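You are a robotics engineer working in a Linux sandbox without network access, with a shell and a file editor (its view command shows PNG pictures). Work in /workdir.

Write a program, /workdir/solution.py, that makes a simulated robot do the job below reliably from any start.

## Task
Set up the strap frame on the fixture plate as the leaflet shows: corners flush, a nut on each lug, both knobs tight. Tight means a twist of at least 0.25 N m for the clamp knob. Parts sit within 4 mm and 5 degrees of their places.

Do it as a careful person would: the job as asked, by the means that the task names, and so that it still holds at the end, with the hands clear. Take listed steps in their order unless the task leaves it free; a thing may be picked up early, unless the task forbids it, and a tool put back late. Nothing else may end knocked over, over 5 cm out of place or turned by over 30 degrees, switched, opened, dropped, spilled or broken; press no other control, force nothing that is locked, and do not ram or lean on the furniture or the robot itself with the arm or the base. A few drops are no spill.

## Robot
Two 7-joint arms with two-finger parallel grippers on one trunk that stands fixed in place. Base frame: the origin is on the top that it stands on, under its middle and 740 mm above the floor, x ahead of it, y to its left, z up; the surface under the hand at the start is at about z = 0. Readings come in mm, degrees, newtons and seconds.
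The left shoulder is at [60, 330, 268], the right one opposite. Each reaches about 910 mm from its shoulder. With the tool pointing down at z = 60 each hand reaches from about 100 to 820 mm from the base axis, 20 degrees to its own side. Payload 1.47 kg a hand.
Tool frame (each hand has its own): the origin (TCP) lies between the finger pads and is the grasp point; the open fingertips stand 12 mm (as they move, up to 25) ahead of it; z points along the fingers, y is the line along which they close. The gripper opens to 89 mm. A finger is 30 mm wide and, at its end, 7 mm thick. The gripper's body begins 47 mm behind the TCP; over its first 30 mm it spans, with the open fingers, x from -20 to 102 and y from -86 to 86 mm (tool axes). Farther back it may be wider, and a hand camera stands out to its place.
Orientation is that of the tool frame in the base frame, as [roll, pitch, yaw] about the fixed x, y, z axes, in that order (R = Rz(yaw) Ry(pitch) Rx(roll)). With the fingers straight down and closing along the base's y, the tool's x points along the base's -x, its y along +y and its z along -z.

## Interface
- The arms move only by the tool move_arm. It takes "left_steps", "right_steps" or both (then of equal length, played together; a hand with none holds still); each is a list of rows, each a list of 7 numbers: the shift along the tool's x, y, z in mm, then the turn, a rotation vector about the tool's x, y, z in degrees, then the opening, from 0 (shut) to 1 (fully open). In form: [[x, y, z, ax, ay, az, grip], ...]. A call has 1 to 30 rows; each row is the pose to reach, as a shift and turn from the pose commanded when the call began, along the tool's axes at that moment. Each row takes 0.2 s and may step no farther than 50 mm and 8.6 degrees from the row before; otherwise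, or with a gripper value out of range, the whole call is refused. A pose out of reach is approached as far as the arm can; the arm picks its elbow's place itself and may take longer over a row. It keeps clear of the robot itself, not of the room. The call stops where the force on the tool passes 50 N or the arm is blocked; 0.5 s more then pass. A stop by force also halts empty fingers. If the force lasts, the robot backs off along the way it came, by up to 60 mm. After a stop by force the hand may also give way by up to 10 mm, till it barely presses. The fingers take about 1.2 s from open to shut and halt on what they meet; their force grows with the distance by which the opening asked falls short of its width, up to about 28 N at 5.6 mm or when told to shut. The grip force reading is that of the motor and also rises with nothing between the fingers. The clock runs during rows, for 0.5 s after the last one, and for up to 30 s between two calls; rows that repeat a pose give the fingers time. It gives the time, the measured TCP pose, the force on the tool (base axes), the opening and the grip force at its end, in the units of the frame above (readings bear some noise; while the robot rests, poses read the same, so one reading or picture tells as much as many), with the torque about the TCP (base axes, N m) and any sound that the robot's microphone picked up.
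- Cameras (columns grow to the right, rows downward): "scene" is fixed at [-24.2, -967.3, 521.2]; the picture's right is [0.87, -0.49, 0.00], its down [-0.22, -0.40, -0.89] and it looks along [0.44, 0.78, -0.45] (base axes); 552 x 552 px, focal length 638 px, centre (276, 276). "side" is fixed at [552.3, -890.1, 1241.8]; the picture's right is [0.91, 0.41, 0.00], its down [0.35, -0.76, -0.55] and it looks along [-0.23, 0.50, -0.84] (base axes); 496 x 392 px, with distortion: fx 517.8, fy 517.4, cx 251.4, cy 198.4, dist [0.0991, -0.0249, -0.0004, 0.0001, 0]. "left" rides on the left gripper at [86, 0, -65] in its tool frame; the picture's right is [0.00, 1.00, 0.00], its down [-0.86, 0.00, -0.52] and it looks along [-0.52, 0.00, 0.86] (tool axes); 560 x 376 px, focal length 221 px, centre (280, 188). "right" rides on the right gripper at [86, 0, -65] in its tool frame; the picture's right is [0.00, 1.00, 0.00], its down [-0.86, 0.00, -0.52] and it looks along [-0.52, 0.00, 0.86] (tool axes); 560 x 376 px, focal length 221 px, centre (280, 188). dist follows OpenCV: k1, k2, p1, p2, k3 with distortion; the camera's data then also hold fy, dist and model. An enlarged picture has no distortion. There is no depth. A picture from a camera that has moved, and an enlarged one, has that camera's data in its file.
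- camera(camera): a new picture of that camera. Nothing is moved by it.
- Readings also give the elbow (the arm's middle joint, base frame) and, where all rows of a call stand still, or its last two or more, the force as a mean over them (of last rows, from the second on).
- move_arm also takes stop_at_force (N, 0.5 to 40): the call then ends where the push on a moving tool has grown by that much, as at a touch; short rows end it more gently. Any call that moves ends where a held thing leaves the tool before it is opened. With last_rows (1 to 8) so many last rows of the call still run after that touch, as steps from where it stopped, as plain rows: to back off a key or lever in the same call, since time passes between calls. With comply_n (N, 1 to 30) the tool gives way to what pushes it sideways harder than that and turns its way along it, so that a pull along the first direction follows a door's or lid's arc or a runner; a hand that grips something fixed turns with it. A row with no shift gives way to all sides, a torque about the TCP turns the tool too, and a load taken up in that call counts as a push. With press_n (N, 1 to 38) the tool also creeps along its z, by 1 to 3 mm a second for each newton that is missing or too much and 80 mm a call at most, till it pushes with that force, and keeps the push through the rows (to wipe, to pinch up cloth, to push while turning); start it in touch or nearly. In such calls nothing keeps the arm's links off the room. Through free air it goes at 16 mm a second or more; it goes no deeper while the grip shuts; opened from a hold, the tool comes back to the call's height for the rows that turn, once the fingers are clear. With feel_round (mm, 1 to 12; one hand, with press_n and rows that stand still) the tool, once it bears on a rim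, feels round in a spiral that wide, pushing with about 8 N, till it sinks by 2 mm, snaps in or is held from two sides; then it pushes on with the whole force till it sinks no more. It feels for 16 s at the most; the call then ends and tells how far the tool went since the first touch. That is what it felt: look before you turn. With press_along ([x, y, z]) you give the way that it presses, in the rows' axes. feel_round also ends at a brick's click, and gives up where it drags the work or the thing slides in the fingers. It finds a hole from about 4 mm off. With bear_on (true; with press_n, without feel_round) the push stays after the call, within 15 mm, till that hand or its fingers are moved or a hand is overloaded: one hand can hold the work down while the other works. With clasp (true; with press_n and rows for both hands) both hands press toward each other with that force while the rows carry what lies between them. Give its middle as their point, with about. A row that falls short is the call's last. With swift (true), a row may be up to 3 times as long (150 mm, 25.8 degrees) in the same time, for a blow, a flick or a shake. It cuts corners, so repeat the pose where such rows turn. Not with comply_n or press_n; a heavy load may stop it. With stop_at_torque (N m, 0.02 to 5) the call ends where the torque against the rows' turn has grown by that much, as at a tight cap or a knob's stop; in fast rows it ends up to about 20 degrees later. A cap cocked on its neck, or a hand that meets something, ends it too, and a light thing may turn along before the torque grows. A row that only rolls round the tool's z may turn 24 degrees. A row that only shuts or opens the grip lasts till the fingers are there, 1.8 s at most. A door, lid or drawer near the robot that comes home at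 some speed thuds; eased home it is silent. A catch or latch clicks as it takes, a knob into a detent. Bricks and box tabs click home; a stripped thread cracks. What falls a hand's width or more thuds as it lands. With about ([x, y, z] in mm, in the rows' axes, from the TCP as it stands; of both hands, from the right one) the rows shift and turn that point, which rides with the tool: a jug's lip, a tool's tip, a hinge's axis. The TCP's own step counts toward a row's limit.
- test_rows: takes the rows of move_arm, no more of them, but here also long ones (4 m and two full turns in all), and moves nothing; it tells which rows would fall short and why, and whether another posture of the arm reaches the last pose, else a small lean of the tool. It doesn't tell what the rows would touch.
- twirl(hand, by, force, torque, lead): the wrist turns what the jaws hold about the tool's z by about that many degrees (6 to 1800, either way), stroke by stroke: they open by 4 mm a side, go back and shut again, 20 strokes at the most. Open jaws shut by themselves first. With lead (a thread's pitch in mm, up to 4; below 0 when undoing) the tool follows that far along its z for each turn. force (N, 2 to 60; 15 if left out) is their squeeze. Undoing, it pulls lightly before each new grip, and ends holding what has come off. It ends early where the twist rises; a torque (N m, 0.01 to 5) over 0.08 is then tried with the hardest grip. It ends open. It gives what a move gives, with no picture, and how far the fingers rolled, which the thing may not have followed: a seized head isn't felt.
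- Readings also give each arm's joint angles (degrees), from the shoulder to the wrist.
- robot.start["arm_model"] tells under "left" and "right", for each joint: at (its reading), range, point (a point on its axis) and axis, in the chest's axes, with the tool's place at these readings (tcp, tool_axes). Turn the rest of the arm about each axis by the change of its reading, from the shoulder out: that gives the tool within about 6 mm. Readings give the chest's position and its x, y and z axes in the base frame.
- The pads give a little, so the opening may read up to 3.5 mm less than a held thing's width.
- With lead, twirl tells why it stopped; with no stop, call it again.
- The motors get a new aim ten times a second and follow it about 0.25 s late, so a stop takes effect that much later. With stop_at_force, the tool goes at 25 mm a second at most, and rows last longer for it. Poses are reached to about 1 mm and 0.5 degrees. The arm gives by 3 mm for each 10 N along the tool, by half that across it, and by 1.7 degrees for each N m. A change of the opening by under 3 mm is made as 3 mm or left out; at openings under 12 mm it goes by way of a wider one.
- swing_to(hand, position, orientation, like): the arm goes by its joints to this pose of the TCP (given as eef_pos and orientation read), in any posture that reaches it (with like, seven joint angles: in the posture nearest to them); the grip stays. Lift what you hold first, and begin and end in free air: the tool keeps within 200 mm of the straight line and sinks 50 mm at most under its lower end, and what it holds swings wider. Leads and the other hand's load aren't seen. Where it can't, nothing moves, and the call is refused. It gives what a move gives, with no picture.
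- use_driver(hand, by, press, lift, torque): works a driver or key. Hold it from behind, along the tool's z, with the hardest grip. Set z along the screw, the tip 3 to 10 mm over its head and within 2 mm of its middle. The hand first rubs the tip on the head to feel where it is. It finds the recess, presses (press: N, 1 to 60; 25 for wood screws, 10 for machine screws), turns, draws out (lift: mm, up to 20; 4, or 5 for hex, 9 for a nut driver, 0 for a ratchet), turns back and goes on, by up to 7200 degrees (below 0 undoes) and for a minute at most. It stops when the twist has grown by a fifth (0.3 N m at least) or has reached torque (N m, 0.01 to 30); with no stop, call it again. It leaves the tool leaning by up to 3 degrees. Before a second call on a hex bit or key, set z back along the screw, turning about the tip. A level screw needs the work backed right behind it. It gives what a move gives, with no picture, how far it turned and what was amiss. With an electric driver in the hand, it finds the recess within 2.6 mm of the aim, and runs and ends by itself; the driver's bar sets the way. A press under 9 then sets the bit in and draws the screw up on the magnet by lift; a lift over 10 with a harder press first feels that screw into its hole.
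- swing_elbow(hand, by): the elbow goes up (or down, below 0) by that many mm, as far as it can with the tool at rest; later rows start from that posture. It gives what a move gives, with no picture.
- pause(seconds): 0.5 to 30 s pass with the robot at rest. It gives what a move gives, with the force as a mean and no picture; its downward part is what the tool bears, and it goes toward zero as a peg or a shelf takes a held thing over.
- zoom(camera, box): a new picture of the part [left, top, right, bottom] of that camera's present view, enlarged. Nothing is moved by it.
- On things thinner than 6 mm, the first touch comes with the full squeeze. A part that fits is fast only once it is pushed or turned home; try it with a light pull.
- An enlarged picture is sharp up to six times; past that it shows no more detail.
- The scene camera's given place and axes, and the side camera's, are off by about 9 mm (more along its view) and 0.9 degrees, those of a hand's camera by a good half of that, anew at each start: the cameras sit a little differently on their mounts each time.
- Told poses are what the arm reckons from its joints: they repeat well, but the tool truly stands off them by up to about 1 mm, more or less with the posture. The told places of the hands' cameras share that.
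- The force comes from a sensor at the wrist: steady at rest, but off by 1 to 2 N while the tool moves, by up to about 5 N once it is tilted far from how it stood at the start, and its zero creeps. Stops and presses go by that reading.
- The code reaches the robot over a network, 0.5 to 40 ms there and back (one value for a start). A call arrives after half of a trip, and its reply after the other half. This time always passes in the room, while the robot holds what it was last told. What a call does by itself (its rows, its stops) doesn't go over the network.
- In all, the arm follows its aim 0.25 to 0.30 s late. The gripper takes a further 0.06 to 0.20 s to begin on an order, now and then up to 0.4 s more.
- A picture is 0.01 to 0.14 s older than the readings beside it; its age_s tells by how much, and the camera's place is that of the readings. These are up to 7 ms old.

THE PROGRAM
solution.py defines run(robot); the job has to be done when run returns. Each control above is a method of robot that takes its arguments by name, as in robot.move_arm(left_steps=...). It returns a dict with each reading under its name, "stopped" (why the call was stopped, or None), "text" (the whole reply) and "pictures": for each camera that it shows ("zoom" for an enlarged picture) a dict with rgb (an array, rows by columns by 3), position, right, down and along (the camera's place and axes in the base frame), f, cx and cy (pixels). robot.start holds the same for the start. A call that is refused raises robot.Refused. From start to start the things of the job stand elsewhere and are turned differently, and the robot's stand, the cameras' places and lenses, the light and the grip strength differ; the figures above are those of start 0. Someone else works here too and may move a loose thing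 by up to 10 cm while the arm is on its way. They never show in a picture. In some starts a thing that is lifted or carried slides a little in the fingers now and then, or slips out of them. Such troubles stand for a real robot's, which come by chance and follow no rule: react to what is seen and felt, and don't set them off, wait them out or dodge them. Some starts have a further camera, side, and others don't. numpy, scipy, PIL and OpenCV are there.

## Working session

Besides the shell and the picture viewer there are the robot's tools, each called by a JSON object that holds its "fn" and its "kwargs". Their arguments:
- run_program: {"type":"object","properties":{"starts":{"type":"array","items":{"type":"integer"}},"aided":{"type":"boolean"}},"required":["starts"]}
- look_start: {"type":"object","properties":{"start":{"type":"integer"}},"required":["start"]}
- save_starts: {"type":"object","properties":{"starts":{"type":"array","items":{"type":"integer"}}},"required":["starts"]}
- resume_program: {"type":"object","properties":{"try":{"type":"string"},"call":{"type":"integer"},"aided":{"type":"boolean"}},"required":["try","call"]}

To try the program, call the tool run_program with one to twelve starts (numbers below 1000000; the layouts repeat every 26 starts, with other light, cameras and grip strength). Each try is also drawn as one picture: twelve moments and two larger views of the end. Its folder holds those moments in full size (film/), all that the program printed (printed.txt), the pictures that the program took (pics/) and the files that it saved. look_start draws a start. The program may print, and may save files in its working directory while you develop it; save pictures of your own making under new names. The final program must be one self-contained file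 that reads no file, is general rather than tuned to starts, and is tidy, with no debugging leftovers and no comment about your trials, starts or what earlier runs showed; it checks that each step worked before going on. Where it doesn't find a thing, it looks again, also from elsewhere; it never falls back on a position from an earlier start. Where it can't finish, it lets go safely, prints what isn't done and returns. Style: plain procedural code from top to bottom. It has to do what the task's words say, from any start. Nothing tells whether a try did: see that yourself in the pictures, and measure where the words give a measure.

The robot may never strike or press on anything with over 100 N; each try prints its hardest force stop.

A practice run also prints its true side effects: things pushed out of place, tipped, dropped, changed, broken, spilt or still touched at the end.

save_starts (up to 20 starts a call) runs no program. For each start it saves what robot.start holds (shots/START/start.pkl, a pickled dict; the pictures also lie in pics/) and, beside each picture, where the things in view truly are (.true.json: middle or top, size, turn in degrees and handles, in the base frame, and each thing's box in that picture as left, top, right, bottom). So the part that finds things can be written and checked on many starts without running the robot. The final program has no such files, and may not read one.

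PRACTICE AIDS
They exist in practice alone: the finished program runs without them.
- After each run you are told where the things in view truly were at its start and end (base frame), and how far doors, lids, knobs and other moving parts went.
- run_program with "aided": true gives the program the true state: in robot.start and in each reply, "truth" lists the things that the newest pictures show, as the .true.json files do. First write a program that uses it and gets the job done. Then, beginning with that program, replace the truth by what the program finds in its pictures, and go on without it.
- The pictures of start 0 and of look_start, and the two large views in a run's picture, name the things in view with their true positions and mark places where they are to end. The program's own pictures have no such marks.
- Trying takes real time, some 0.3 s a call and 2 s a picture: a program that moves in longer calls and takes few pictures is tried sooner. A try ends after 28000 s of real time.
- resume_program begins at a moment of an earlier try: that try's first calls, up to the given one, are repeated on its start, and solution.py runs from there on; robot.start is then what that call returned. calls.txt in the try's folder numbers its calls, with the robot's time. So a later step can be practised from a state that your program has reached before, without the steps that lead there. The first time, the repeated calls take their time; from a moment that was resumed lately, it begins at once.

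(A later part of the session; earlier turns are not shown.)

View /workdir/m1.png

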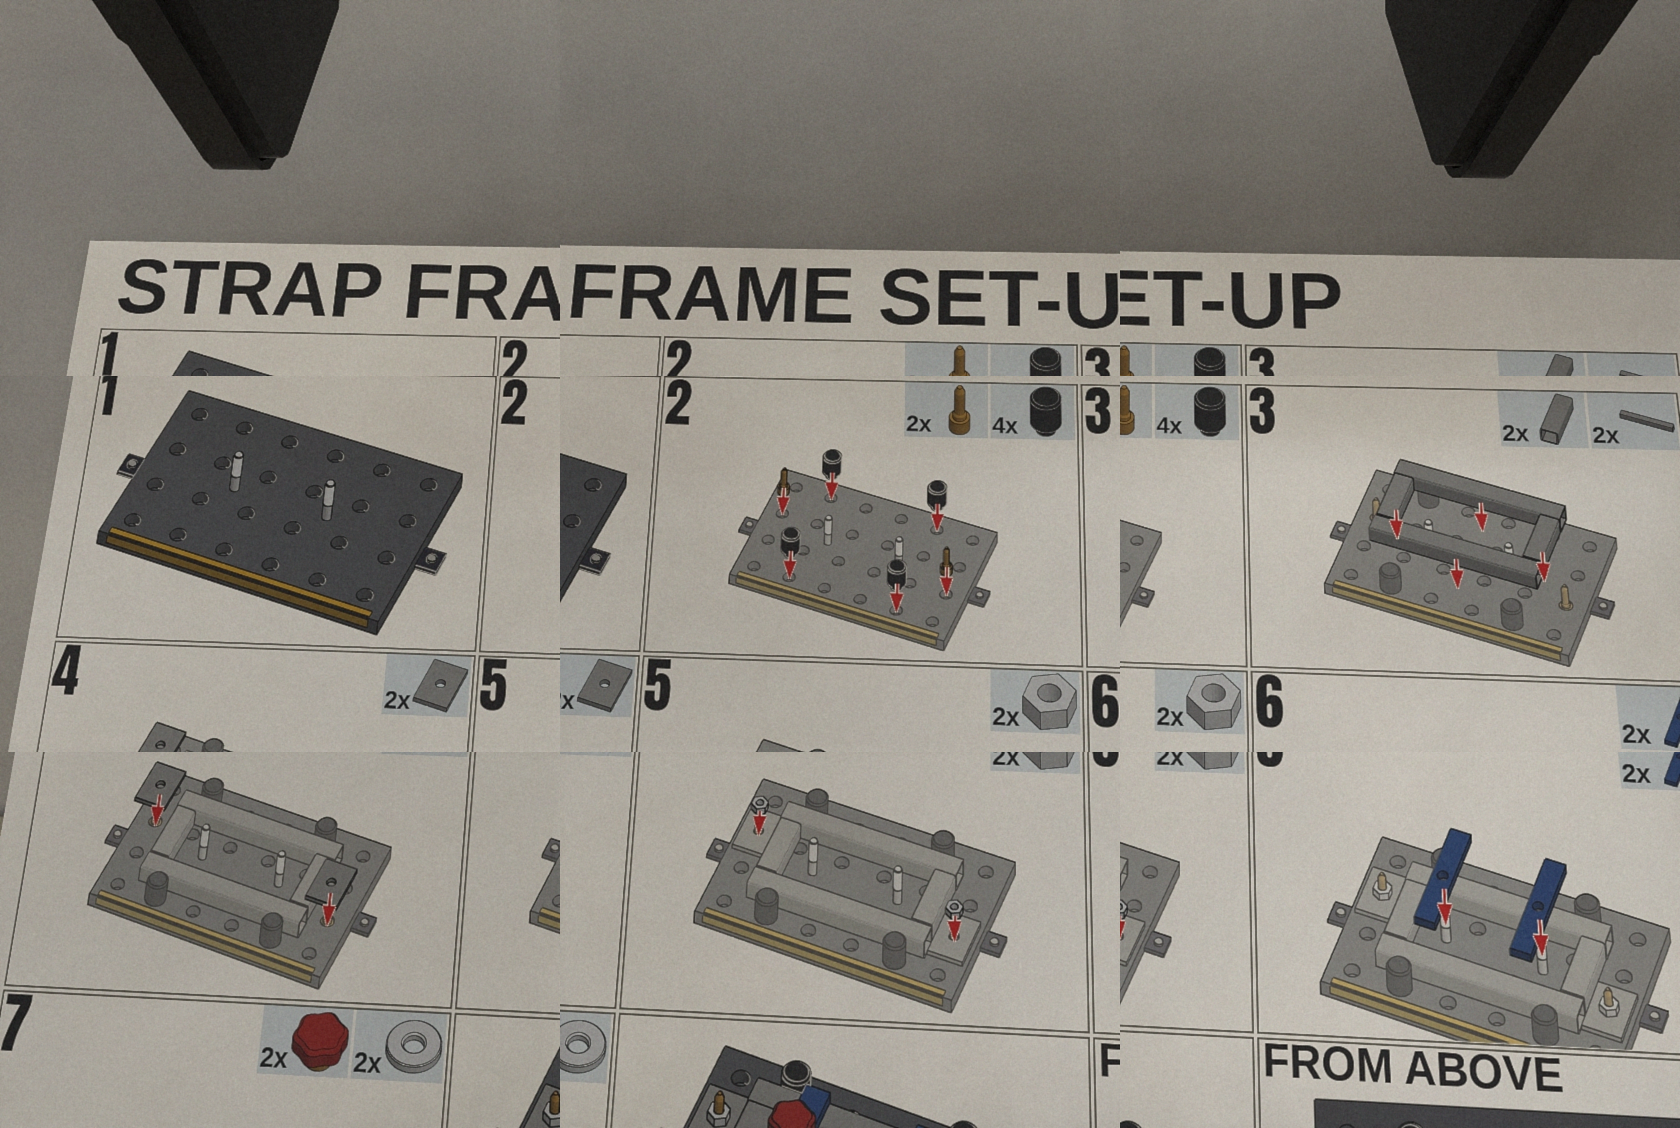

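```bash
cd /workdir; cat > solution.py <<'E'
import numpy as np
from scipy.spatial.transform import Rotation as Rot
def run(robot):
    R=Rot.from_euler('xyz',[180,0,180],degrees=True)
    Rt=Rot.from_euler('y',-20,degrees=True)*R
    r=robot.swing_to(hand='left',position=[540,-150,210],orientation=list(Rt.as_euler('xyz',degrees=True)))
    r=robot.pause(seconds=0.5)
    r=robot.camera(camera='left')
    for i in range(3):
        x=110+i*125;y=40
        r=robot.zoom(camera='left',box=[x-15,y-5,x+145,y+105])
    Rt=Rot.from_euler('y',31,degrees=True)*R
    r=robot.swing_to(hand='left',position=[250,-60,200],orientation=list(Rt.as_euler('xyz',degrees=True)))
    r=robot.pause(seconds=0.5)
    r=robot.camera(camera='left')
    r=robot.zoom(camera='left',box=[140,60,420,248])
    r=robot.swing_to(hand='right',position=[330,-420,150],orientation=list(Rt.as_euler('xyz',degrees=True)))
    r=robot.pause(seconds=0.5)
    r=robot.camera(camera='right')
    r=robot.zoom(camera='right',box=[140,60,420,248])
E
```

```text
(no output)
```

{"fn": "run_program", "kwargs": {"starts": [0], "aided": true}}

```text
start 0: the program ran to its end; ended at 8 s after 14 calls; force stops 0; side effects: none; picture: runs/004_start0/film.png
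truly, at the start (base frame, mm): stop pin middle [518.0, -474.0, 21.0], turned 152.0 degrees; stop pin middle [166.0, -380.0, 21.0], turned 32.0 degrees; stop pin middle [111.0, -239.0, 21.0], turned -64.0 degrees; stop pin middle [85.0, -447.0, 21.0], turned -146.0 degrees; locating pin middle [269.0, -565.0, 24.0], turned -17.0 degrees; strap lug middle [411.0, -352.0, 18.0], turned -90.0 degrees; weld nut middle [355.0, -325.0, 5.0], turned 120.0 degrees; long frame tube middle [248.0, 184.0, 13.0], turned -90.0 degrees; short frame tube middle [403.0, 197.0, 13.0], turned 45.0 degrees; clamp bar middle [432.0, 92.0, 5.0], turned 50.0 degrees; thick washer middle [411.0, -472.0, 18.0], turned -90.0 degrees; locating pin middle [492.0, -366.0, 24.0], turned -65.0 degrees; strap lug middle [411.0, -414.0, 18.0], turned -90.0 degrees; weld nut middle [455.0, -188.0, 5.0], turned -83.0 degrees; long frame tube middle [446.0, 280.0, 13.0], turned -172.0 degrees; short frame tube middle [91.0, -49.0, 13.0], turned -149.0 degrees
truly, at the end (base frame, mm): stop pin middle [518.0, -474.0, 21.0], turned 152.0 degrees; stop pin middle [166.0, -380.0, 21.0], turned 32.0 degrees; stop pin middle [111.0, -239.0, 21.0], turned -64.0 degrees; stop pin middle [85.0, -447.0, 21.0], turned -146.0 degrees; locating pin middle [269.0, -565.0, 24.0], turned -17.0 degrees; strap lug middle [411.0, -352.0, 18.0], turned -90.0 degrees; weld nut middle [355.0, -325.0, 5.0], turned 120.0 degrees; long frame tube middle [248.0, 184.0, 13.0], turned -90.0 degrees; short frame tube middle [403.0, 197.0, 13.0], turned 45.0 degrees; clamp bar middle [432.0, 92.0, 5.0], turned 50.0 degrees; thick washer middle [411.0, -472.0, 18.0], turned -90.0 degrees; locating pin middle [492.0, -366.0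, 24.0], turned -65.0 degrees; strap lug middle [411.0, -414.0, 18.0], turned -90.0 degrees; weld nut middle [455.0, -188.0, 5.0], turned -83.0 degrees; long frame tube middle [446.0, 280.0, 13.0], turned -172.0 degrees; short frame tube middle [91.0, -49.0, 13.0], turned -149.0 degrees
```

```bash
cd /workdir; d=$(ls -d runs/* | tail -1); python3 -c "
from PIL import Image
import glob
fs=sorted(glob.glob('$d/pics/*.png'))[4:]
print(fs)
M=Image.new('RGB',(1680,376*3))
for k,f in enumerate(fs): M.paste(Image.open(f).rotate(180),((k%3)*560,(k//3)*376))
M.save('m1.png')"
```

```text
['runs/004_start0/pics/003_left.png', 'runs/004_start0/pics/004_zoom.png', 'runs/004_start0/pics/005_zoom.png', 'runs/004_start0/pics/006_zoom.png', 'runs/004_start0/pics/009_left.png', 'runs/004_start0/pics/010_zoom.png', 'runs/004_start0/pics/014_right.png', 'runs/004_start0/pics/015_zoom.png']
```

View /workdir/m1.png

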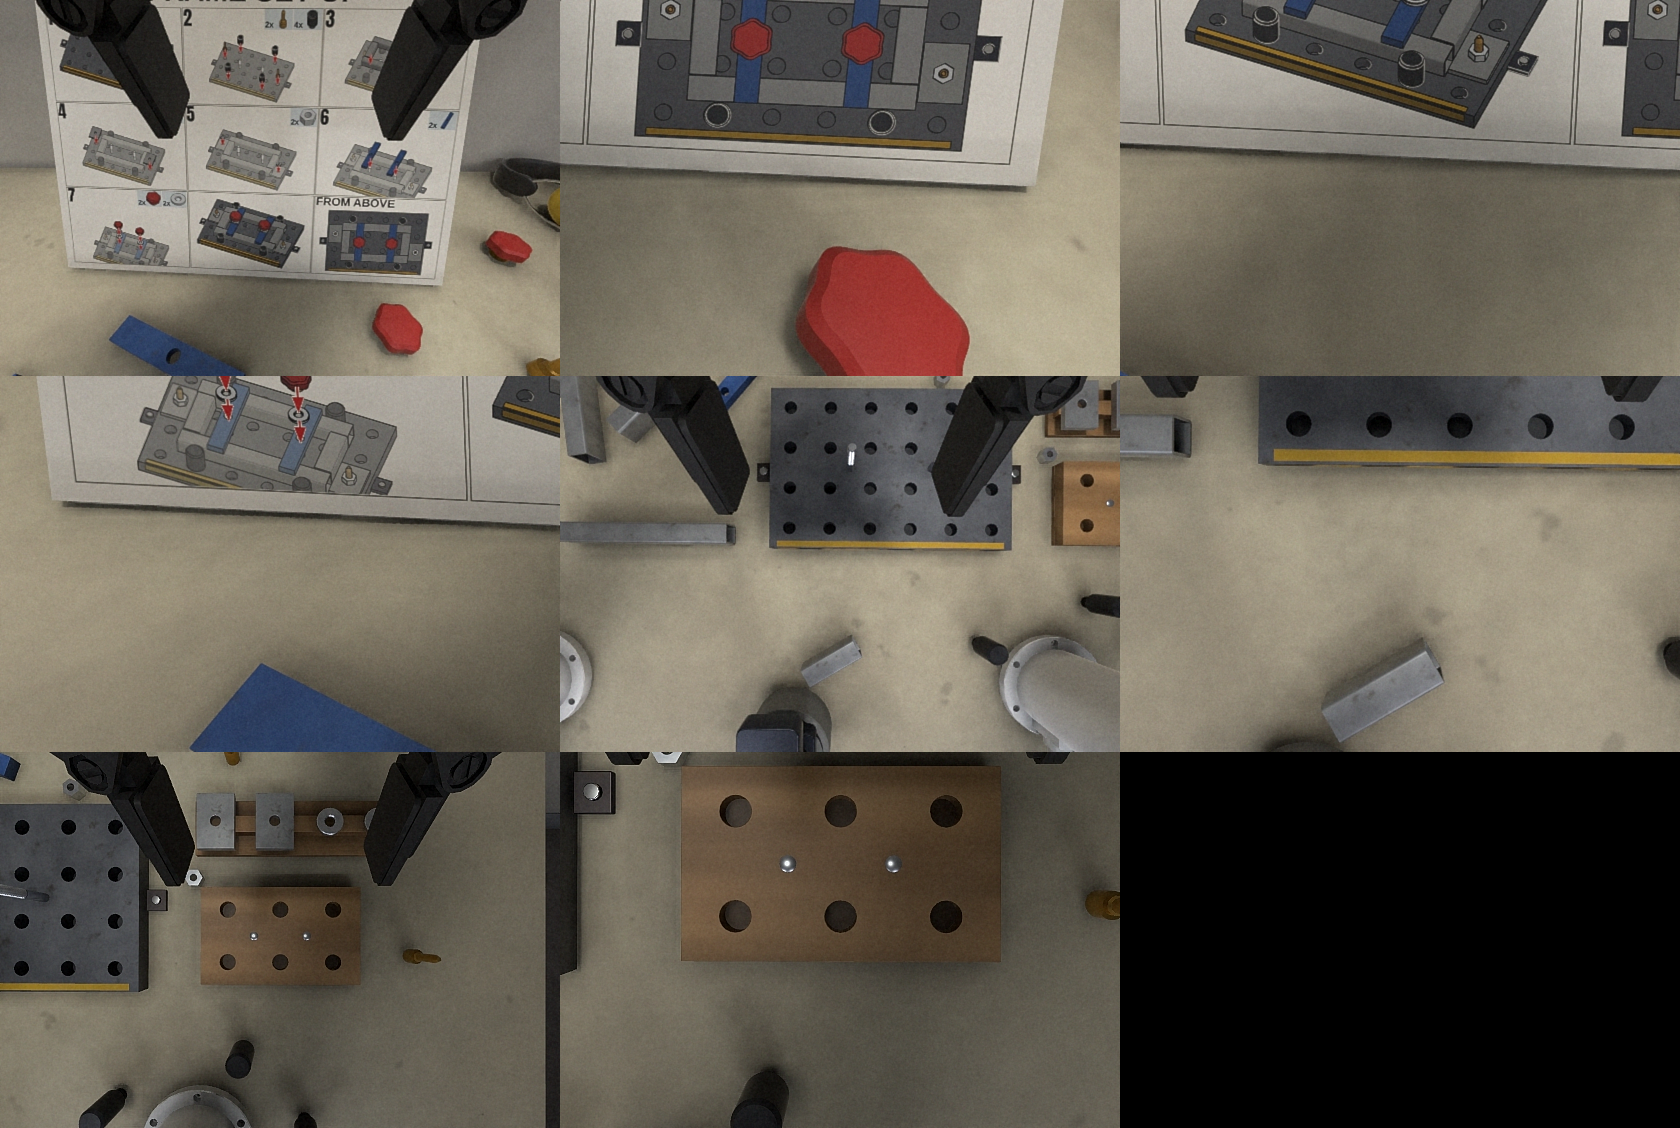

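```bash
cd /workdir; python3 - <<'E'
import json,glob,pickle
for s in range(13):
    th={}
    for f in glob.glob(f'shots/{s}/pics/*.true.json'):
        for t in json.load(open(f))['things']:
            th[(t['name'],tuple(t['centre']))]=t
    d=pickle.load(open(f'shots/{s}/start.pkl','rb'))
    print(s,[ (k[1],th[k]['yaw']) for k in sorted(th) if k[0]=='strap lug'],'tilted',[(k[0],th[k]['tilt']) for k in th if th[k]['tilt']],list(d['pictures']),d['left_eef_pos'],d['right_eef_pos'],d['left_orientation'],d['right_orientation'],d['pictures']['left']['f'],d['pictures']['right']['f'],d['chest position'], set(k[0] for k in th)-{'clamp bar','locating pin','long frame tube','short frame tube','stop pin','strap lug','thick washer','weld nut'})
E
cat > solution.py <<'E'
import numpy as np
from scipy.spatial.transform import Rotation as Rot
def run(robot):
    lug=sorted([t['centre'] for t in robot.start['truth'] if t['name']=='strap lug'],key=lambda c:-c[1])[0]
    d=np.array([lug[0]-411,lug[1]+352,0])
    R=Rot.from_euler('xyz',[180,0,180],degrees=True)
    Rt=Rot.from_euler('y',-20,degrees=True)*R
    h='left' if lug[1]>-250 else 'left'
    r=robot.swing_to(hand=h,position=list(d+[540,-150,210]),orientation=list(Rt.as_euler('xyz',degrees=True)))
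    r=robot.pause(seconds=0.5)
    r=robot.camera(camera=h)
    for i in range(3):
        x=110+i*125;y=90
        r=robot.zoom(camera=h,box=[x-15,y-5,x+145,y+105])
E
```

```text
0 [((411.0, -414.0, 18.0), -90.0), ((411.0, -352.0, 18.0), -90.0)] tilted [] ['scene', 'right', 'left', 'side'] [461.7, -33.6, 244.5] [436.1, -477.9, 285.3] [-179.9, 0.0, -180.0] [180.0, 0.0, -180.0] 220.6 220.6 [-0.1, 0.1, 268.1] set()
1 [((361.0, -264.0, 18.0), -90.0), ((361.0, -202.0, 18.0), -90.0)] tilted [] ['scene', 'right', 'left', 'side'] [453.5, 91.6, 281.2] [549.3, -339.7, 268.3] [180.0, 0.0, 180.0] [179.8, 0.1, -179.9] 220.6 220.6 [-0.0, -0.1, 268.0] set()
2 [((411.0, -414.0, 18.0), -90.0), ((411.0, -352.0, 18.0), -90.0)] tilted [] ['scene', 'right', 'left', 'side'] [462.0, -28.3, 286.3] [438.6, -451.8, 291.7] [180.0, 0.0, -180.0] [-180.0, 0.0, -180.0] 220.6 220.6 [0.2, 0.1, 268.1] set()
3 [((411.0, -414.0, 18.0), -90.0), ((411.0, -352.0, 18.0), -90.0)] tilted [('stop pin', 90)] ['scene', 'right', 'left', 'side'] [390.4, 34.7, 296.8] [495.7, -414.8, 314.8] [180.0, 0.0, -179.9] [-180.0, 0.1, -180.0] 220.6 220.6 [-0.0, 0.0, 268.2] set()
4 [((411.0, -114.0, 18.0), -90.0), ((411.0, -52.0, 18.0), -90.0)] tilted [] ['scene', 'right', 'left', 'side'] [424.7, 351.0, 273.4] [390.0, -31.2, 296.6] [-180.0, -0.2, -180.0] [-180.0, 0.0, -180.0] 220.6 220.6 [-0.0, 0.1, 268.0] set()
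5 [((411.0, -114.0, 18.0), -89.0), ((417.0, -49.0, 18.0), -73.0)] tilted [('stop pin', 71)] ['scene', 'right', 'left', 'side'] [438.8, 453.5, 275.9] [462.6, -15.4, 265.0] [-180.0, 0.0, 179.8] [180.0, 0.0, -180.0] 220.6 220.6 [0.3, 0.1, 267.8] set()
6 [((411.0, -314.0, 18.0), -90.0), ((411.0, -252.0, 18.0), -90.0)] tilted [] ['scene', 'right', 'left', 'side'] [436.3, 157.2, 289.9] [432.5, -229.5, 331.0] [-179.8, 0.0, -180.0] [-180.0, -0.1, 180.0] 220.6 220.6 [0.0, -0.1, 268.0] set()
7 [((411.0, -314.0, 18.0), -90.0), ((411.0, -252.0, 18.0), -90.0)] tilted [] ['scene', 'right', 'left', 'side'] [449.7, 107.1, 268.5] [441.3, -380.9, 311.2] [179.9, -0.1, 179.9] [-180.0, 0.0, 180.0] 220.6 220.6 [0.1, 0.1, 268.0] set()
8 [((411.0, -114.0, 18.0), -90.0), ((411.0, -52.0, 18.0), -90.0)] tilted [] ['scene', 'right', 'left', 'side'] [412.3, 419.9, 329.4] [462.4, 12.3, 322.3] [180.0, 0.0, -180.0] [-180.0, 0.0, -180.0] 220.6 220.6 [-0.0, -0.0, 268.1] set()
9 [((411.0, -164.0, 18.0), -90.0), ((411.0, -102.0, 18.0), -90.0)] tilted [] ['scene', 'right', 'left', 'side'] [340.7, 313.6, 367.0] [390.8, -28.4, 330.6] [-180.0, 0.0, -180.0] [180.0, 0.0, -180.0] 220.6 220.6 [0.0, -0.0, 267.9] set()
10 [((410.0, -122.0, 18.0), -91.0), ((411.0, -52.0, 18.0), -90.0)] tilted [('stop pin', 90)] ['scene', 'right', 'left', 'side'] [347.2, 473.0, 344.3] [390.6, 29.2, 332.8] [180.0, 0.0, 179.9] [-180.0, 0.0, 180.0] 220.6 220.6 [-0.2, 0.0, 268.0] set()
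11 [((410.0, -151.0, 18.0), -90.0), ((411.0, -214.0, 18.0), -90.0)] tilted [] ['scene', 'right', 'left', 'side'] [389.3, 251.6, 304.5] [369.7, -126.8, 322.3] [-179.8, -0.1, -179.7] [-179.9, 0.0, 180.0] 220.6 220.6 [-0.1, -0.0, 267.9] set()
12 [((410.0, -155.0, 18.0), -91.0), ((411.0, -214.0, 18.0), -90.0)] tilted [('stop pin', 73)] ['scene', 'right', 'left', 'side'] [406.2, 315.7, 265.4] [388.7, -49.4, 292.4] [-180.0, 0.0, -180.0] [-180.0, 0.0, 179.9] 220.6 220.6 [0.0, -0.1, 267.9] set()
```

{"fn": "run_program", "kwargs": {"starts": [0,1,4], "aided": true}}

```text
start 0: the program ran to its end; ended at 2 s after 6 calls; force stops 0; side effects: none; picture: runs/005_start0/film.png
truly, at the start (base frame, mm): stop pin middle [518.0, -474.0, 21.0], turned 152.0 degrees; stop pin middle [166.0, -380.0, 21.0], turned 32.0 degrees; stop pin middle [111.0, -239.0, 21.0], turned -64.0 degrees; stop pin middle [85.0, -447.0, 21.0], turned -146.0 degrees; locating pin middle [269.0, -565.0, 24.0], turned -17.0 degrees; strap lug middle [411.0, -352.0, 18.0], turned -90.0 degrees; weld nut middle [355.0, -325.0, 5.0], turned 120.0 degrees; long frame tube middle [248.0, 184.0, 13.0], turned -90.0 degrees; short frame tube middle [403.0, 197.0, 13.0], turned 45.0 degrees; clamp bar middle [432.0, 92.0, 5.0], turned 50.0 degrees; thick washer middle [411.0, -472.0, 18.0], turned -90.0 degrees; locating pin middle [492.0, -366.0, 24.0], turned -65.0 degrees; strap lug middle [411.0, -414.0, 18.0], turned -90.0 degrees; weld nut middle [455.0, -188.0, 5.0], turned -83.0 degrees; long frame tube middle [446.0, 280.0, 13.0], turned -172.0 degrees; short frame tube middle [91.0, -49.0, 13.0], turned -149.0 degrees
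truly, at the end (base frame, mm): stop pin middle [518.0, -474.0, 21.0], turned 152.0 degrees; stop pin middle [166.0, -380.0, 21.0], turned 32.0 degrees; stop pin middle [111.0, -239.0, 21.0], turned -64.0 degrees; stop pin middle [85.0, -447.0, 21.0], turned -146.0 degrees; locating pin middle [269.0, -565.0, 24.0], turned -17.0 degrees; strap lug middle [411.0, -352.0, 18.0], turned -90.0 degrees; weld nut middle [355.0, -325.0, 5.0], turned 120.0 degrees; long frame tube middle [248.0, 184.0, 13.0], turned -90.0 degrees; short frame tube middle [403.0, 197.0, 13.0], turned 45.0 degrees; clamp bar middle [432.0, 92.0, 5.0], turned 50.0 degrees; thick washer middle [411.0, -472.0, 18.0], turned -90.0 degrees; locating pin middle [492.0, -366.0, 24.0], turned -65.0 degrees; strap lug middle [411.0, -414.0, 18.0], turned -90.0 degrees; weld nut middle [455.0, -188.0, 5.0], turned -83.0 degrees; long frame tube middle [446.0, 280.0, 13.0], turned -172.0 degrees; short frame tube middle [91.0, -49.0, 13.0], turned -149.0 degrees

start 1: the program ran to its end; ended at 2 s after 6 calls; force stops 0; side effects: none; picture: runs/005_start1/film.png
truly, at the start (base frame, mm): stop pin middle [498.0, -216.0, 21.0], turned -63.0 degrees; stop pin middle [461.0, -63.0, 21.0], turned 127.0 degrees; stop pin middle [218.0, -167.0, 21.0], turned -52.0 degrees; stop pin middle [414.0, -461.0, 21.0], turned -54.0 degrees; locating pin middle [216.0, -437.0, 24.0], turned 120.0 degrees; strap lug middle [361.0, -202.0, 18.0], turned -90.0 degrees; weld nut middle [386.0, -148.0, 5.0], turned -168.0 degrees; long frame tube middle [156.0, 233.0, 13.0], turned -172.0 degrees; short frame tube middle [451.0, 126.0, 13.0], turned -103.0 degrees; clamp bar middle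 [470.0, 426.0, 5.0], turned -56.0 degrees; thick washer middle [361.0, -322.0, 18.0], turned -90.0 degrees; locating pin middle [98.0, -151.0, 24.0], turned 178.0 degrees; strap lug middle [361.0, -264.0, 18.0], turned -90.0 degrees; weld nut middle [449.0, -180.0, 5.0], turned -116.0 degrees; long frame tube middle [222.0, 457.0, 13.0], turned 47.0 degrees; short frame tube middle [442.0, 215.0, 13.0], turned -22.0 degrees
truly, at the end (base frame, mm): stop pin middle [498.0, -216.0, 21.0], turned -63.0 degrees; stop pin middle [461.0, -63.0, 21.0], turned 127.0 degrees; stop pin middle [218.0, -167.0, 21.0], turned -52.0 degrees; stop pin middle [414.0, -461.0, 21.0], turned -54.0 degrees; locating pin middle [216.0, -437.0, 24.0], turned 120.0 degrees; strap lug middle [361.0, -202.0, 18.0], turned -90.0 degrees; weld nut middle [386.0, -148.0, 5.0], turned -168.0 degrees; long frame tube middle [156.0, 233.0, 13.0], turned -172.0 degrees; short frame tube middle [451.0, 126.0, 13.0], turned -103.0 degrees; clamp bar middle [470.0, 426.0, 5.0], turned -56.0 degrees; thick washer middle [361.0, -322.0, 18.0], turned -90.0 degrees; locating pin middle [98.0, -151.0, 24.0], turned 178.0 degrees; strap lug middle [361.0, -264.0, 18.0], turned -90.0 degrees; weld nut middle [449.0, -180.0, 5.0], turned -116.0 degrees; long frame tube middle [222.0, 457.0, 13.0], turned 47.0 degrees; short frame tube middle [442.0, 215.0, 13.0], turned -22.0 degrees

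start 4: the program ran to its end; ended at 4 s after 6 calls; force stops 0; side effects: none; picture: runs/005_start4/film.png
truly, at the start (base frame, mm): stop pin middle [196.0, -153.0, 21.0], turned -138.0 degrees; stop pin middle [276.0, -256.0, 21.0], turned 94.0 degrees; stop pin middle [303.0, -314.0, 21.0], turned -65.0 degrees; stop pin middle [161.0, 113.0, 21.0], turned -100.0 degrees; locating pin middle [561.0, -196.0, 24.0], turned -167.0 degrees; strap lug middle [411.0, -52.0, 18.0], turned -90.0 degrees; weld nut middle [576.0, -49.0, 5.0], turned -68.0 degrees; long frame tube middle [166.0, 490.0, 13.0], turned 128.0 degrees; short frame tube middle [473.0, 556.0, 13.0], turned 85.0 degrees; clamp bar middle [410.0, 484.0, 5.0], turned 77.0 degrees; thick washer middle [411.0, -172.0, 18.0], turned -90.0 degrees; locating pin middle [191.0, -212.0, 24.0], turned 116.0 degrees; strap lug middle [411.0, -114.0, 18.0], turned -90.0 degrees; weld nut middle [355.0, -3.0, 5.0], turned 115.0 degrees; long frame tube middle [272.0, 470.0, 13.0], turned -92.0 degrees; short frame tube middle [381.0, 682.0, 13.0], turned -10.0 degrees
truly, at the end (base frame, mm): stop pin middle [196.0, -153.0, 21.0], turned -138.0 degrees; stop pin middle [276.0, -256.0, 21.0], turned 94.0 degrees; stop pin middle [303.0, -314.0, 21.0], turned -65.0 degrees; stop pin middle [161.0, 113.0, 21.0], turned -100.0 degrees; locating pin middle [561.0, -196.0, 24.0], turned -167.0 degrees; strap lug middle [411.0, -52.0, 18.0], turned -90.0 degrees; weld nut middle [576.0, -49.0, 5.0], turned -68.0 degrees; long frame tube middle [166.0, 490.0, 13.0], turned 128.0 degrees; short frame tube middle [473.0, 556.0, 13.0], turned 85.0 degrees; clamp bar middle [410.0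, 484.0, 5.0], turned 77.0 degrees; thick washer middle [411.0, -172.0, 18.0], turned -90.0 degrees; locating pin middle [191.0, -212.0, 24.0], turned 116.0 degrees; strap lug middle [411.0, -114.0, 18.0], turned -90.0 degrees; weld nut middle [355.0, -3.0, 5.0], turned 115.0 degrees; long frame tube middle [272.0, 470.0, 13.0], turned -92.0 degrees; short frame tube middle [381.0, 682.0, 13.0], turned -10.0 degrees
```

```bash
cd /workdir; python3 -c "
from PIL import Image
import glob
fs=[]
for d in sorted(glob.glob('runs/*'))[-3:]: fs+=sorted(glob.glob(d+'/pics/*zoom.png'))[::-1]
M=Image.new('RGB',(1680,376*3))
for k,f in enumerate(fs): M.paste(Image.open(f).rotate(180),((k%3)*560,(k//3)*376))
M.save('m1.png')"
```

```text
(no output)
```

View /workdir/m1.png

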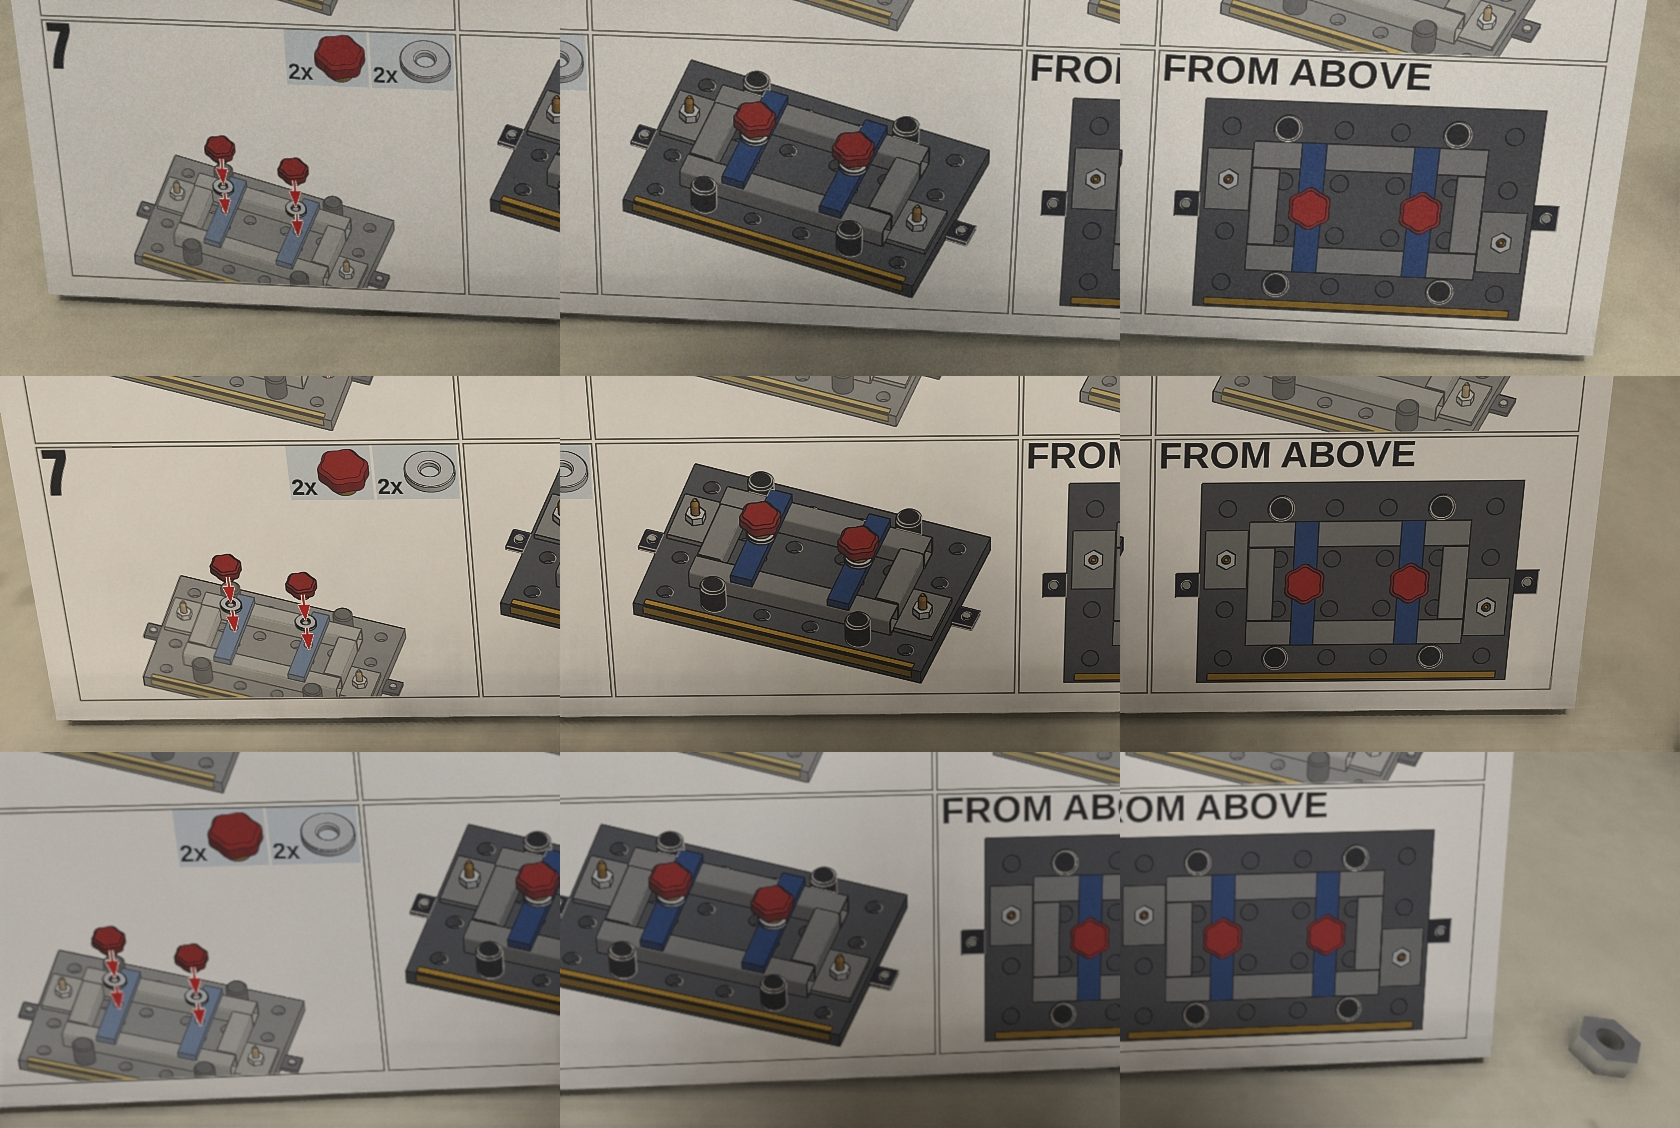

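```bash
cd /workdir; mkdir -p dev; cat > dev/base0.py <<'E'
import time, pickle, os
import numpy as np, cv2
from scipy.spatial.transform import Rotation as Rot
S={}
LOG=[]
def note(r):
    S['r']=r
    return r
def pose(h):
    r=S['r']
    return np.array(r[h+'_eef_pos'],float),Rot.from_euler('xyz',r[h+'_orientation'],degrees=True).as_matrix()
def down(yaw=0,tilt=0):
    return (Rot.from_euler('z',yaw,degrees=True)*Rot.from_euler('y',tilt,degrees=True)*Rot.from_euler('xyz',[180,0,180],degrees=True)).as_matrix()
def rows_to(h,p,R,grip,step=45,rstep=8,hold=0):
    p0,R0=pose(h)
    d=R0.T@(np.array(p,float)-p0); w=Rot.from_matrix(R0.T@R).as_rotvec(degrees=True)
    n=int(max(1,np.ceil(np.linalg.norm(d)/step),np.ceil(np.linalg.norm(w)/rstep)))
    rows=[[*(d*k/n),*(w*k/n),grip] for k in range(1,n+1)]
    rows=[[float(v) for v in r] for r in rows]
    return rows+[rows[-1]]*hold
def go(robot,h,p,R,grip=1,step=45,hold=0,**kw):
    t=time.time()
    r=note(robot.move_arm(**{h+'_steps':rows_to(h,p,R,grip,step,hold=hold)},**kw))
    p1,R1=pose(h)
    print('go',h,np.round(p,1),'err',np.round(p1-p,2),np.round(Rot.from_matrix(R1@R.T).as_rotvec(degrees=True),2),'F',r[h+'_contact_force'],'w',r[h+'_grip_width'],r['stopped'],'t',r['t'],'real %.1f'%(time.time()-t))
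    return r
def swing(robot,h,p,R,**kw):
    r=note(robot.swing_to(hand=h,position=[float(v) for v in p],orientation=[float(v) for v in Rot.from_matrix(R).as_euler('xyz',degrees=True)],**kw))
    return r
def snap(robot,h,box=None,tag=''):
    t=time.time()
    r=robot.camera(camera=h) if box is None else robot.zoom(camera=h,box=[float(b) for b in box])
    pic=dict(r['pictures'][h if box is None else 'zoom'])
    LOG.append(dict(pic=pic,hand=h,tag=tag,state={k:v for k,v in S['r'].items() if k not in('pictures','truth')},truth=r.get('truth'),keys=list(r)))
    print('snap',tag,'real %.1f'%(time.time()-t))
    return pic
def dump():
    pickle.dump(LOG,open('log.pkl','wb'))
E
cat dev/base0.py > solution.py; cat >> solution.py <<'E'
def run(robot):
    note(robot.start)
    h='left'
    c=np.array([340,-120,0.])
    r=go(robot,h,[400,-100,200],down(0))
    print(list(r),list(r['pictures']))
    print(r['text'])
    go(robot,h,[400,-100,200],down(0))
    go(robot,h,[400,-100,200],down(0))
    for yaw,tilt,z in ((0,0,120),(0,25,160),(-90,20,150),(-170,25,150),(-45,0,130),(60,20,130)):
        R=down(yaw,tilt)
        al=R@np.array([-0.52,0,0.86])
        cam=c-al*(z+65)/-al[2]
        p=cam-R@[86,0,-65]
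        try:
            go(robot,h,p,R,grip=0,hold=2)
        except robot.Refused as e:
            print(e); swing(robot,h,p,R)
        note(robot.pause(seconds=0.5))
        print(S['r']['left_joint angles'])
        snap(robot,h,None,'cal')
        snap(robot,h,[140,94,420,282],'calz')
    print(LOG[-1]['keys'],LOG[-1]['truth'])
    # fingertip reach
    go(robot,h,[180,0,150],down(0),grip=0)
    for g in (0,0.1,0.2,0.3,0.45,0.65,0.8,1):
        go(robot,h,[180,0,32],down(0),grip=g,hold=4)
        snap(robot,h,None,'fing')
        go(robot,h,[180,0,5],down(0),grip=g,step=1,stop_at_force=4)
        print('   tcp',pose(h)[0])
    go(robot,h,[180,0,100],down(0),grip=g)
    dump()
E
```

```text
(no output)
```

{"fn": "run_program", "kwargs": {"starts": [0], "aided": true}}

```text
start 0: the program ran to its end; ended at 65 s after 53 calls; force stops 0; side effects: none; picture: runs/006_start0/film.png
truly, at the start (base frame, mm): stop pin middle [518.0, -474.0, 21.0], turned 152.0 degrees; stop pin middle [166.0, -380.0, 21.0], turned 32.0 degrees; stop pin middle [111.0, -239.0, 21.0], turned -64.0 degrees; stop pin middle [85.0, -447.0, 21.0], turned -146.0 degrees; locating pin middle [269.0, -565.0, 24.0], turned -17.0 degrees; strap lug middle [411.0, -352.0, 18.0], turned -90.0 degrees; weld nut middle [355.0, -325.0, 5.0], turned 120.0 degrees; long frame tube middle [248.0, 184.0, 13.0], turned -90.0 degrees; short frame tube middle [403.0, 197.0, 13.0], turned 45.0 degrees; clamp bar middle [432.0, 92.0, 5.0], turned 50.0 degrees; thick washer middle [411.0, -472.0, 18.0], turned -90.0 degrees; locating pin middle [492.0, -366.0, 24.0], turned -65.0 degrees; strap lug middle [411.0, -414.0, 18.0], turned -90.0 degrees; weld nut middle [455.0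, -188.0, 5.0], turned -83.0 degrees; long frame tube middle [446.0, 280.0, 13.0], turned -172.0 degrees; short frame tube middle [91.0, -49.0, 13.0], turned -149.0 degrees
truly, at the end (base frame, mm): stop pin middle [518.0, -474.0, 21.0], turned 152.0 degrees; stop pin middle [166.0, -380.0, 21.0], turned 32.0 degrees; stop pin middle [111.0, -239.0, 21.0], turned -64.0 degrees; stop pin middle [85.0, -447.0, 21.0], turned -146.0 degrees; locating pin middle [269.0, -565.0, 24.0], turned -17.0 degrees; strap lug middle [411.0, -352.0, 18.0], turned -90.0 degrees; weld nut middle [355.0, -325.0, 5.0], turned 120.0 degrees; long frame tube middle [248.0, 184.0, 13.0], turned -90.0 degrees; short frame tube middle [403.0, 197.0, 13.0], turned 45.0 degrees; clamp bar middle [432.0, 92.0, 5.0], turned 50.0 degrees; thick washer middle [411.0, -472.0, 18.0], turned -90.0 degrees; locating pin middle [492.0, -366.0, 24.0], turned -65.0 degrees; strap lug middle [411.0, -414.0, 18.0], turned -90.0 degrees; weld nut middle [455.0, -188.0, 5.0], turned -83.0 degrees; long frame tube middle [446.0, 280.0, 13.0], turned -172.0 degrees; short frame tube middle [91.0, -49.0, 13.0], turned -149.0 degrees
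eal 0.4
go left [180   0   5] err [ 0.3 -0.6 20.5] [ 0.1 -0.  -0.1] F [-0.1, 0.0, 0.7] w 17.6 stopped in row 11 (left hand): the force on the tool changed by as much as was asked; the commanded pose now lies on the row's line, as far along as the tool got t 38.5 real 1.1
   tcp [180.3  -0.6  25.5]
go left [180   0  32] err [ 0.9  0.6 -0.1] [ 0.1 -0.  -0.1] F [-0.1, -0.2, 0.1] w 26.8 None t 40.0 real 0.6
snap fing real 0.3
go left [180   0   5] err [-0.1  0.6 20.1] [ 0.1 -0.  -0.1] F [0.0, 0.0, 0.7] w 26.8 stopped in row 9 (left hand): the force on the tool changed by as much as was asked; the commanded pose now lies on the row's line, as far along as the tool got t 42.3 real 0.9
   tcp [179.9   0.6  25.1]
go left [180   0  32] err [-0.1 -0.   0. ] [-0.6 -0.2 -0.1] F [0.0, -0.3, -0.2] w 39.6 None t 43.9 real 0.7
snap fing real 0.3
go left [180   0   5] err [ 0.  -0.2 19.3] [-0.2  0.  -0.1] F [0.2, 0.0, 0.8] w 40.0 stopped in row 11 (left hand): the force on the tool changed by as much as was asked; the commanded pose now lies on the row's line, as far along as the tool got t 46.7 real 1.1
   tcp [180.   -0.2  24.3]
go left [180   0  32] err [-0.2 -0.1 -0.1] [-0.2  0.1  0.4] F [0.1, -0.2, -0.1] w 58.0 None t 48.2 real 0.6
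snap fing real 0.4
go left [180   0   5] err [ 0.2  0.2 16.5] [0.1 0.  0.1] F [0.1, 0.0, 0.8] w 58.0 stopped in row 13 (left hand): the force on the tool changed by as much as was asked; the commanded pose now lies on the row's line, as far along as the tool got t 51.4 real 1.3
   tcp [180.2   0.2  21.5]
go left [180   0  32] err [ 0.   0.3 -0.1] [0.1 0.  0.1] F [0.2, -0.2, 0.1] w 70.8 None t 53.0 real 0.7
snap fing real 0.3
go left [180   0   5] err [ 0.1 -0.1 13.8] [-0.   0.   0.1] F [-0.1, 0.4, 0.9] w 70.8 stopped in row 17 (left hand): the force on the tool changed by as much as was asked; the commanded pose now lies on the row's line, as far along as the tool got t 57.0 real 1.5
   tcp [ 1.801e+02 -1.000e-01  1.880e+01]
go left [180   0  32] err [-0.4  0.3 -0.3] [-0.   0.  -0.4] F [0.2, -0.2, 0.0] w 88.8 None t 58.5 real 0.7
snap fing real 0.3
go left [180   0   5] err [-0.1 -0.4  7.4] [-0.   0.   0.1] F [0.0, -0.2, 0.8] w 88.8 stopped in row 23 (left hand): the force on the tool changed by as much as was asked; the commanded pose now lies on the row's line, as far along as the tool got t 63.7 real 1.9
   tcp [179.9  -0.4  12.4]
go left [180   0 100] err [-0.2  0.6  0.1] [-0.2 -0.1  0.1] F [0.0, -0.2, -0.1] w 88.8 None t 64.6 real 0.5
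```

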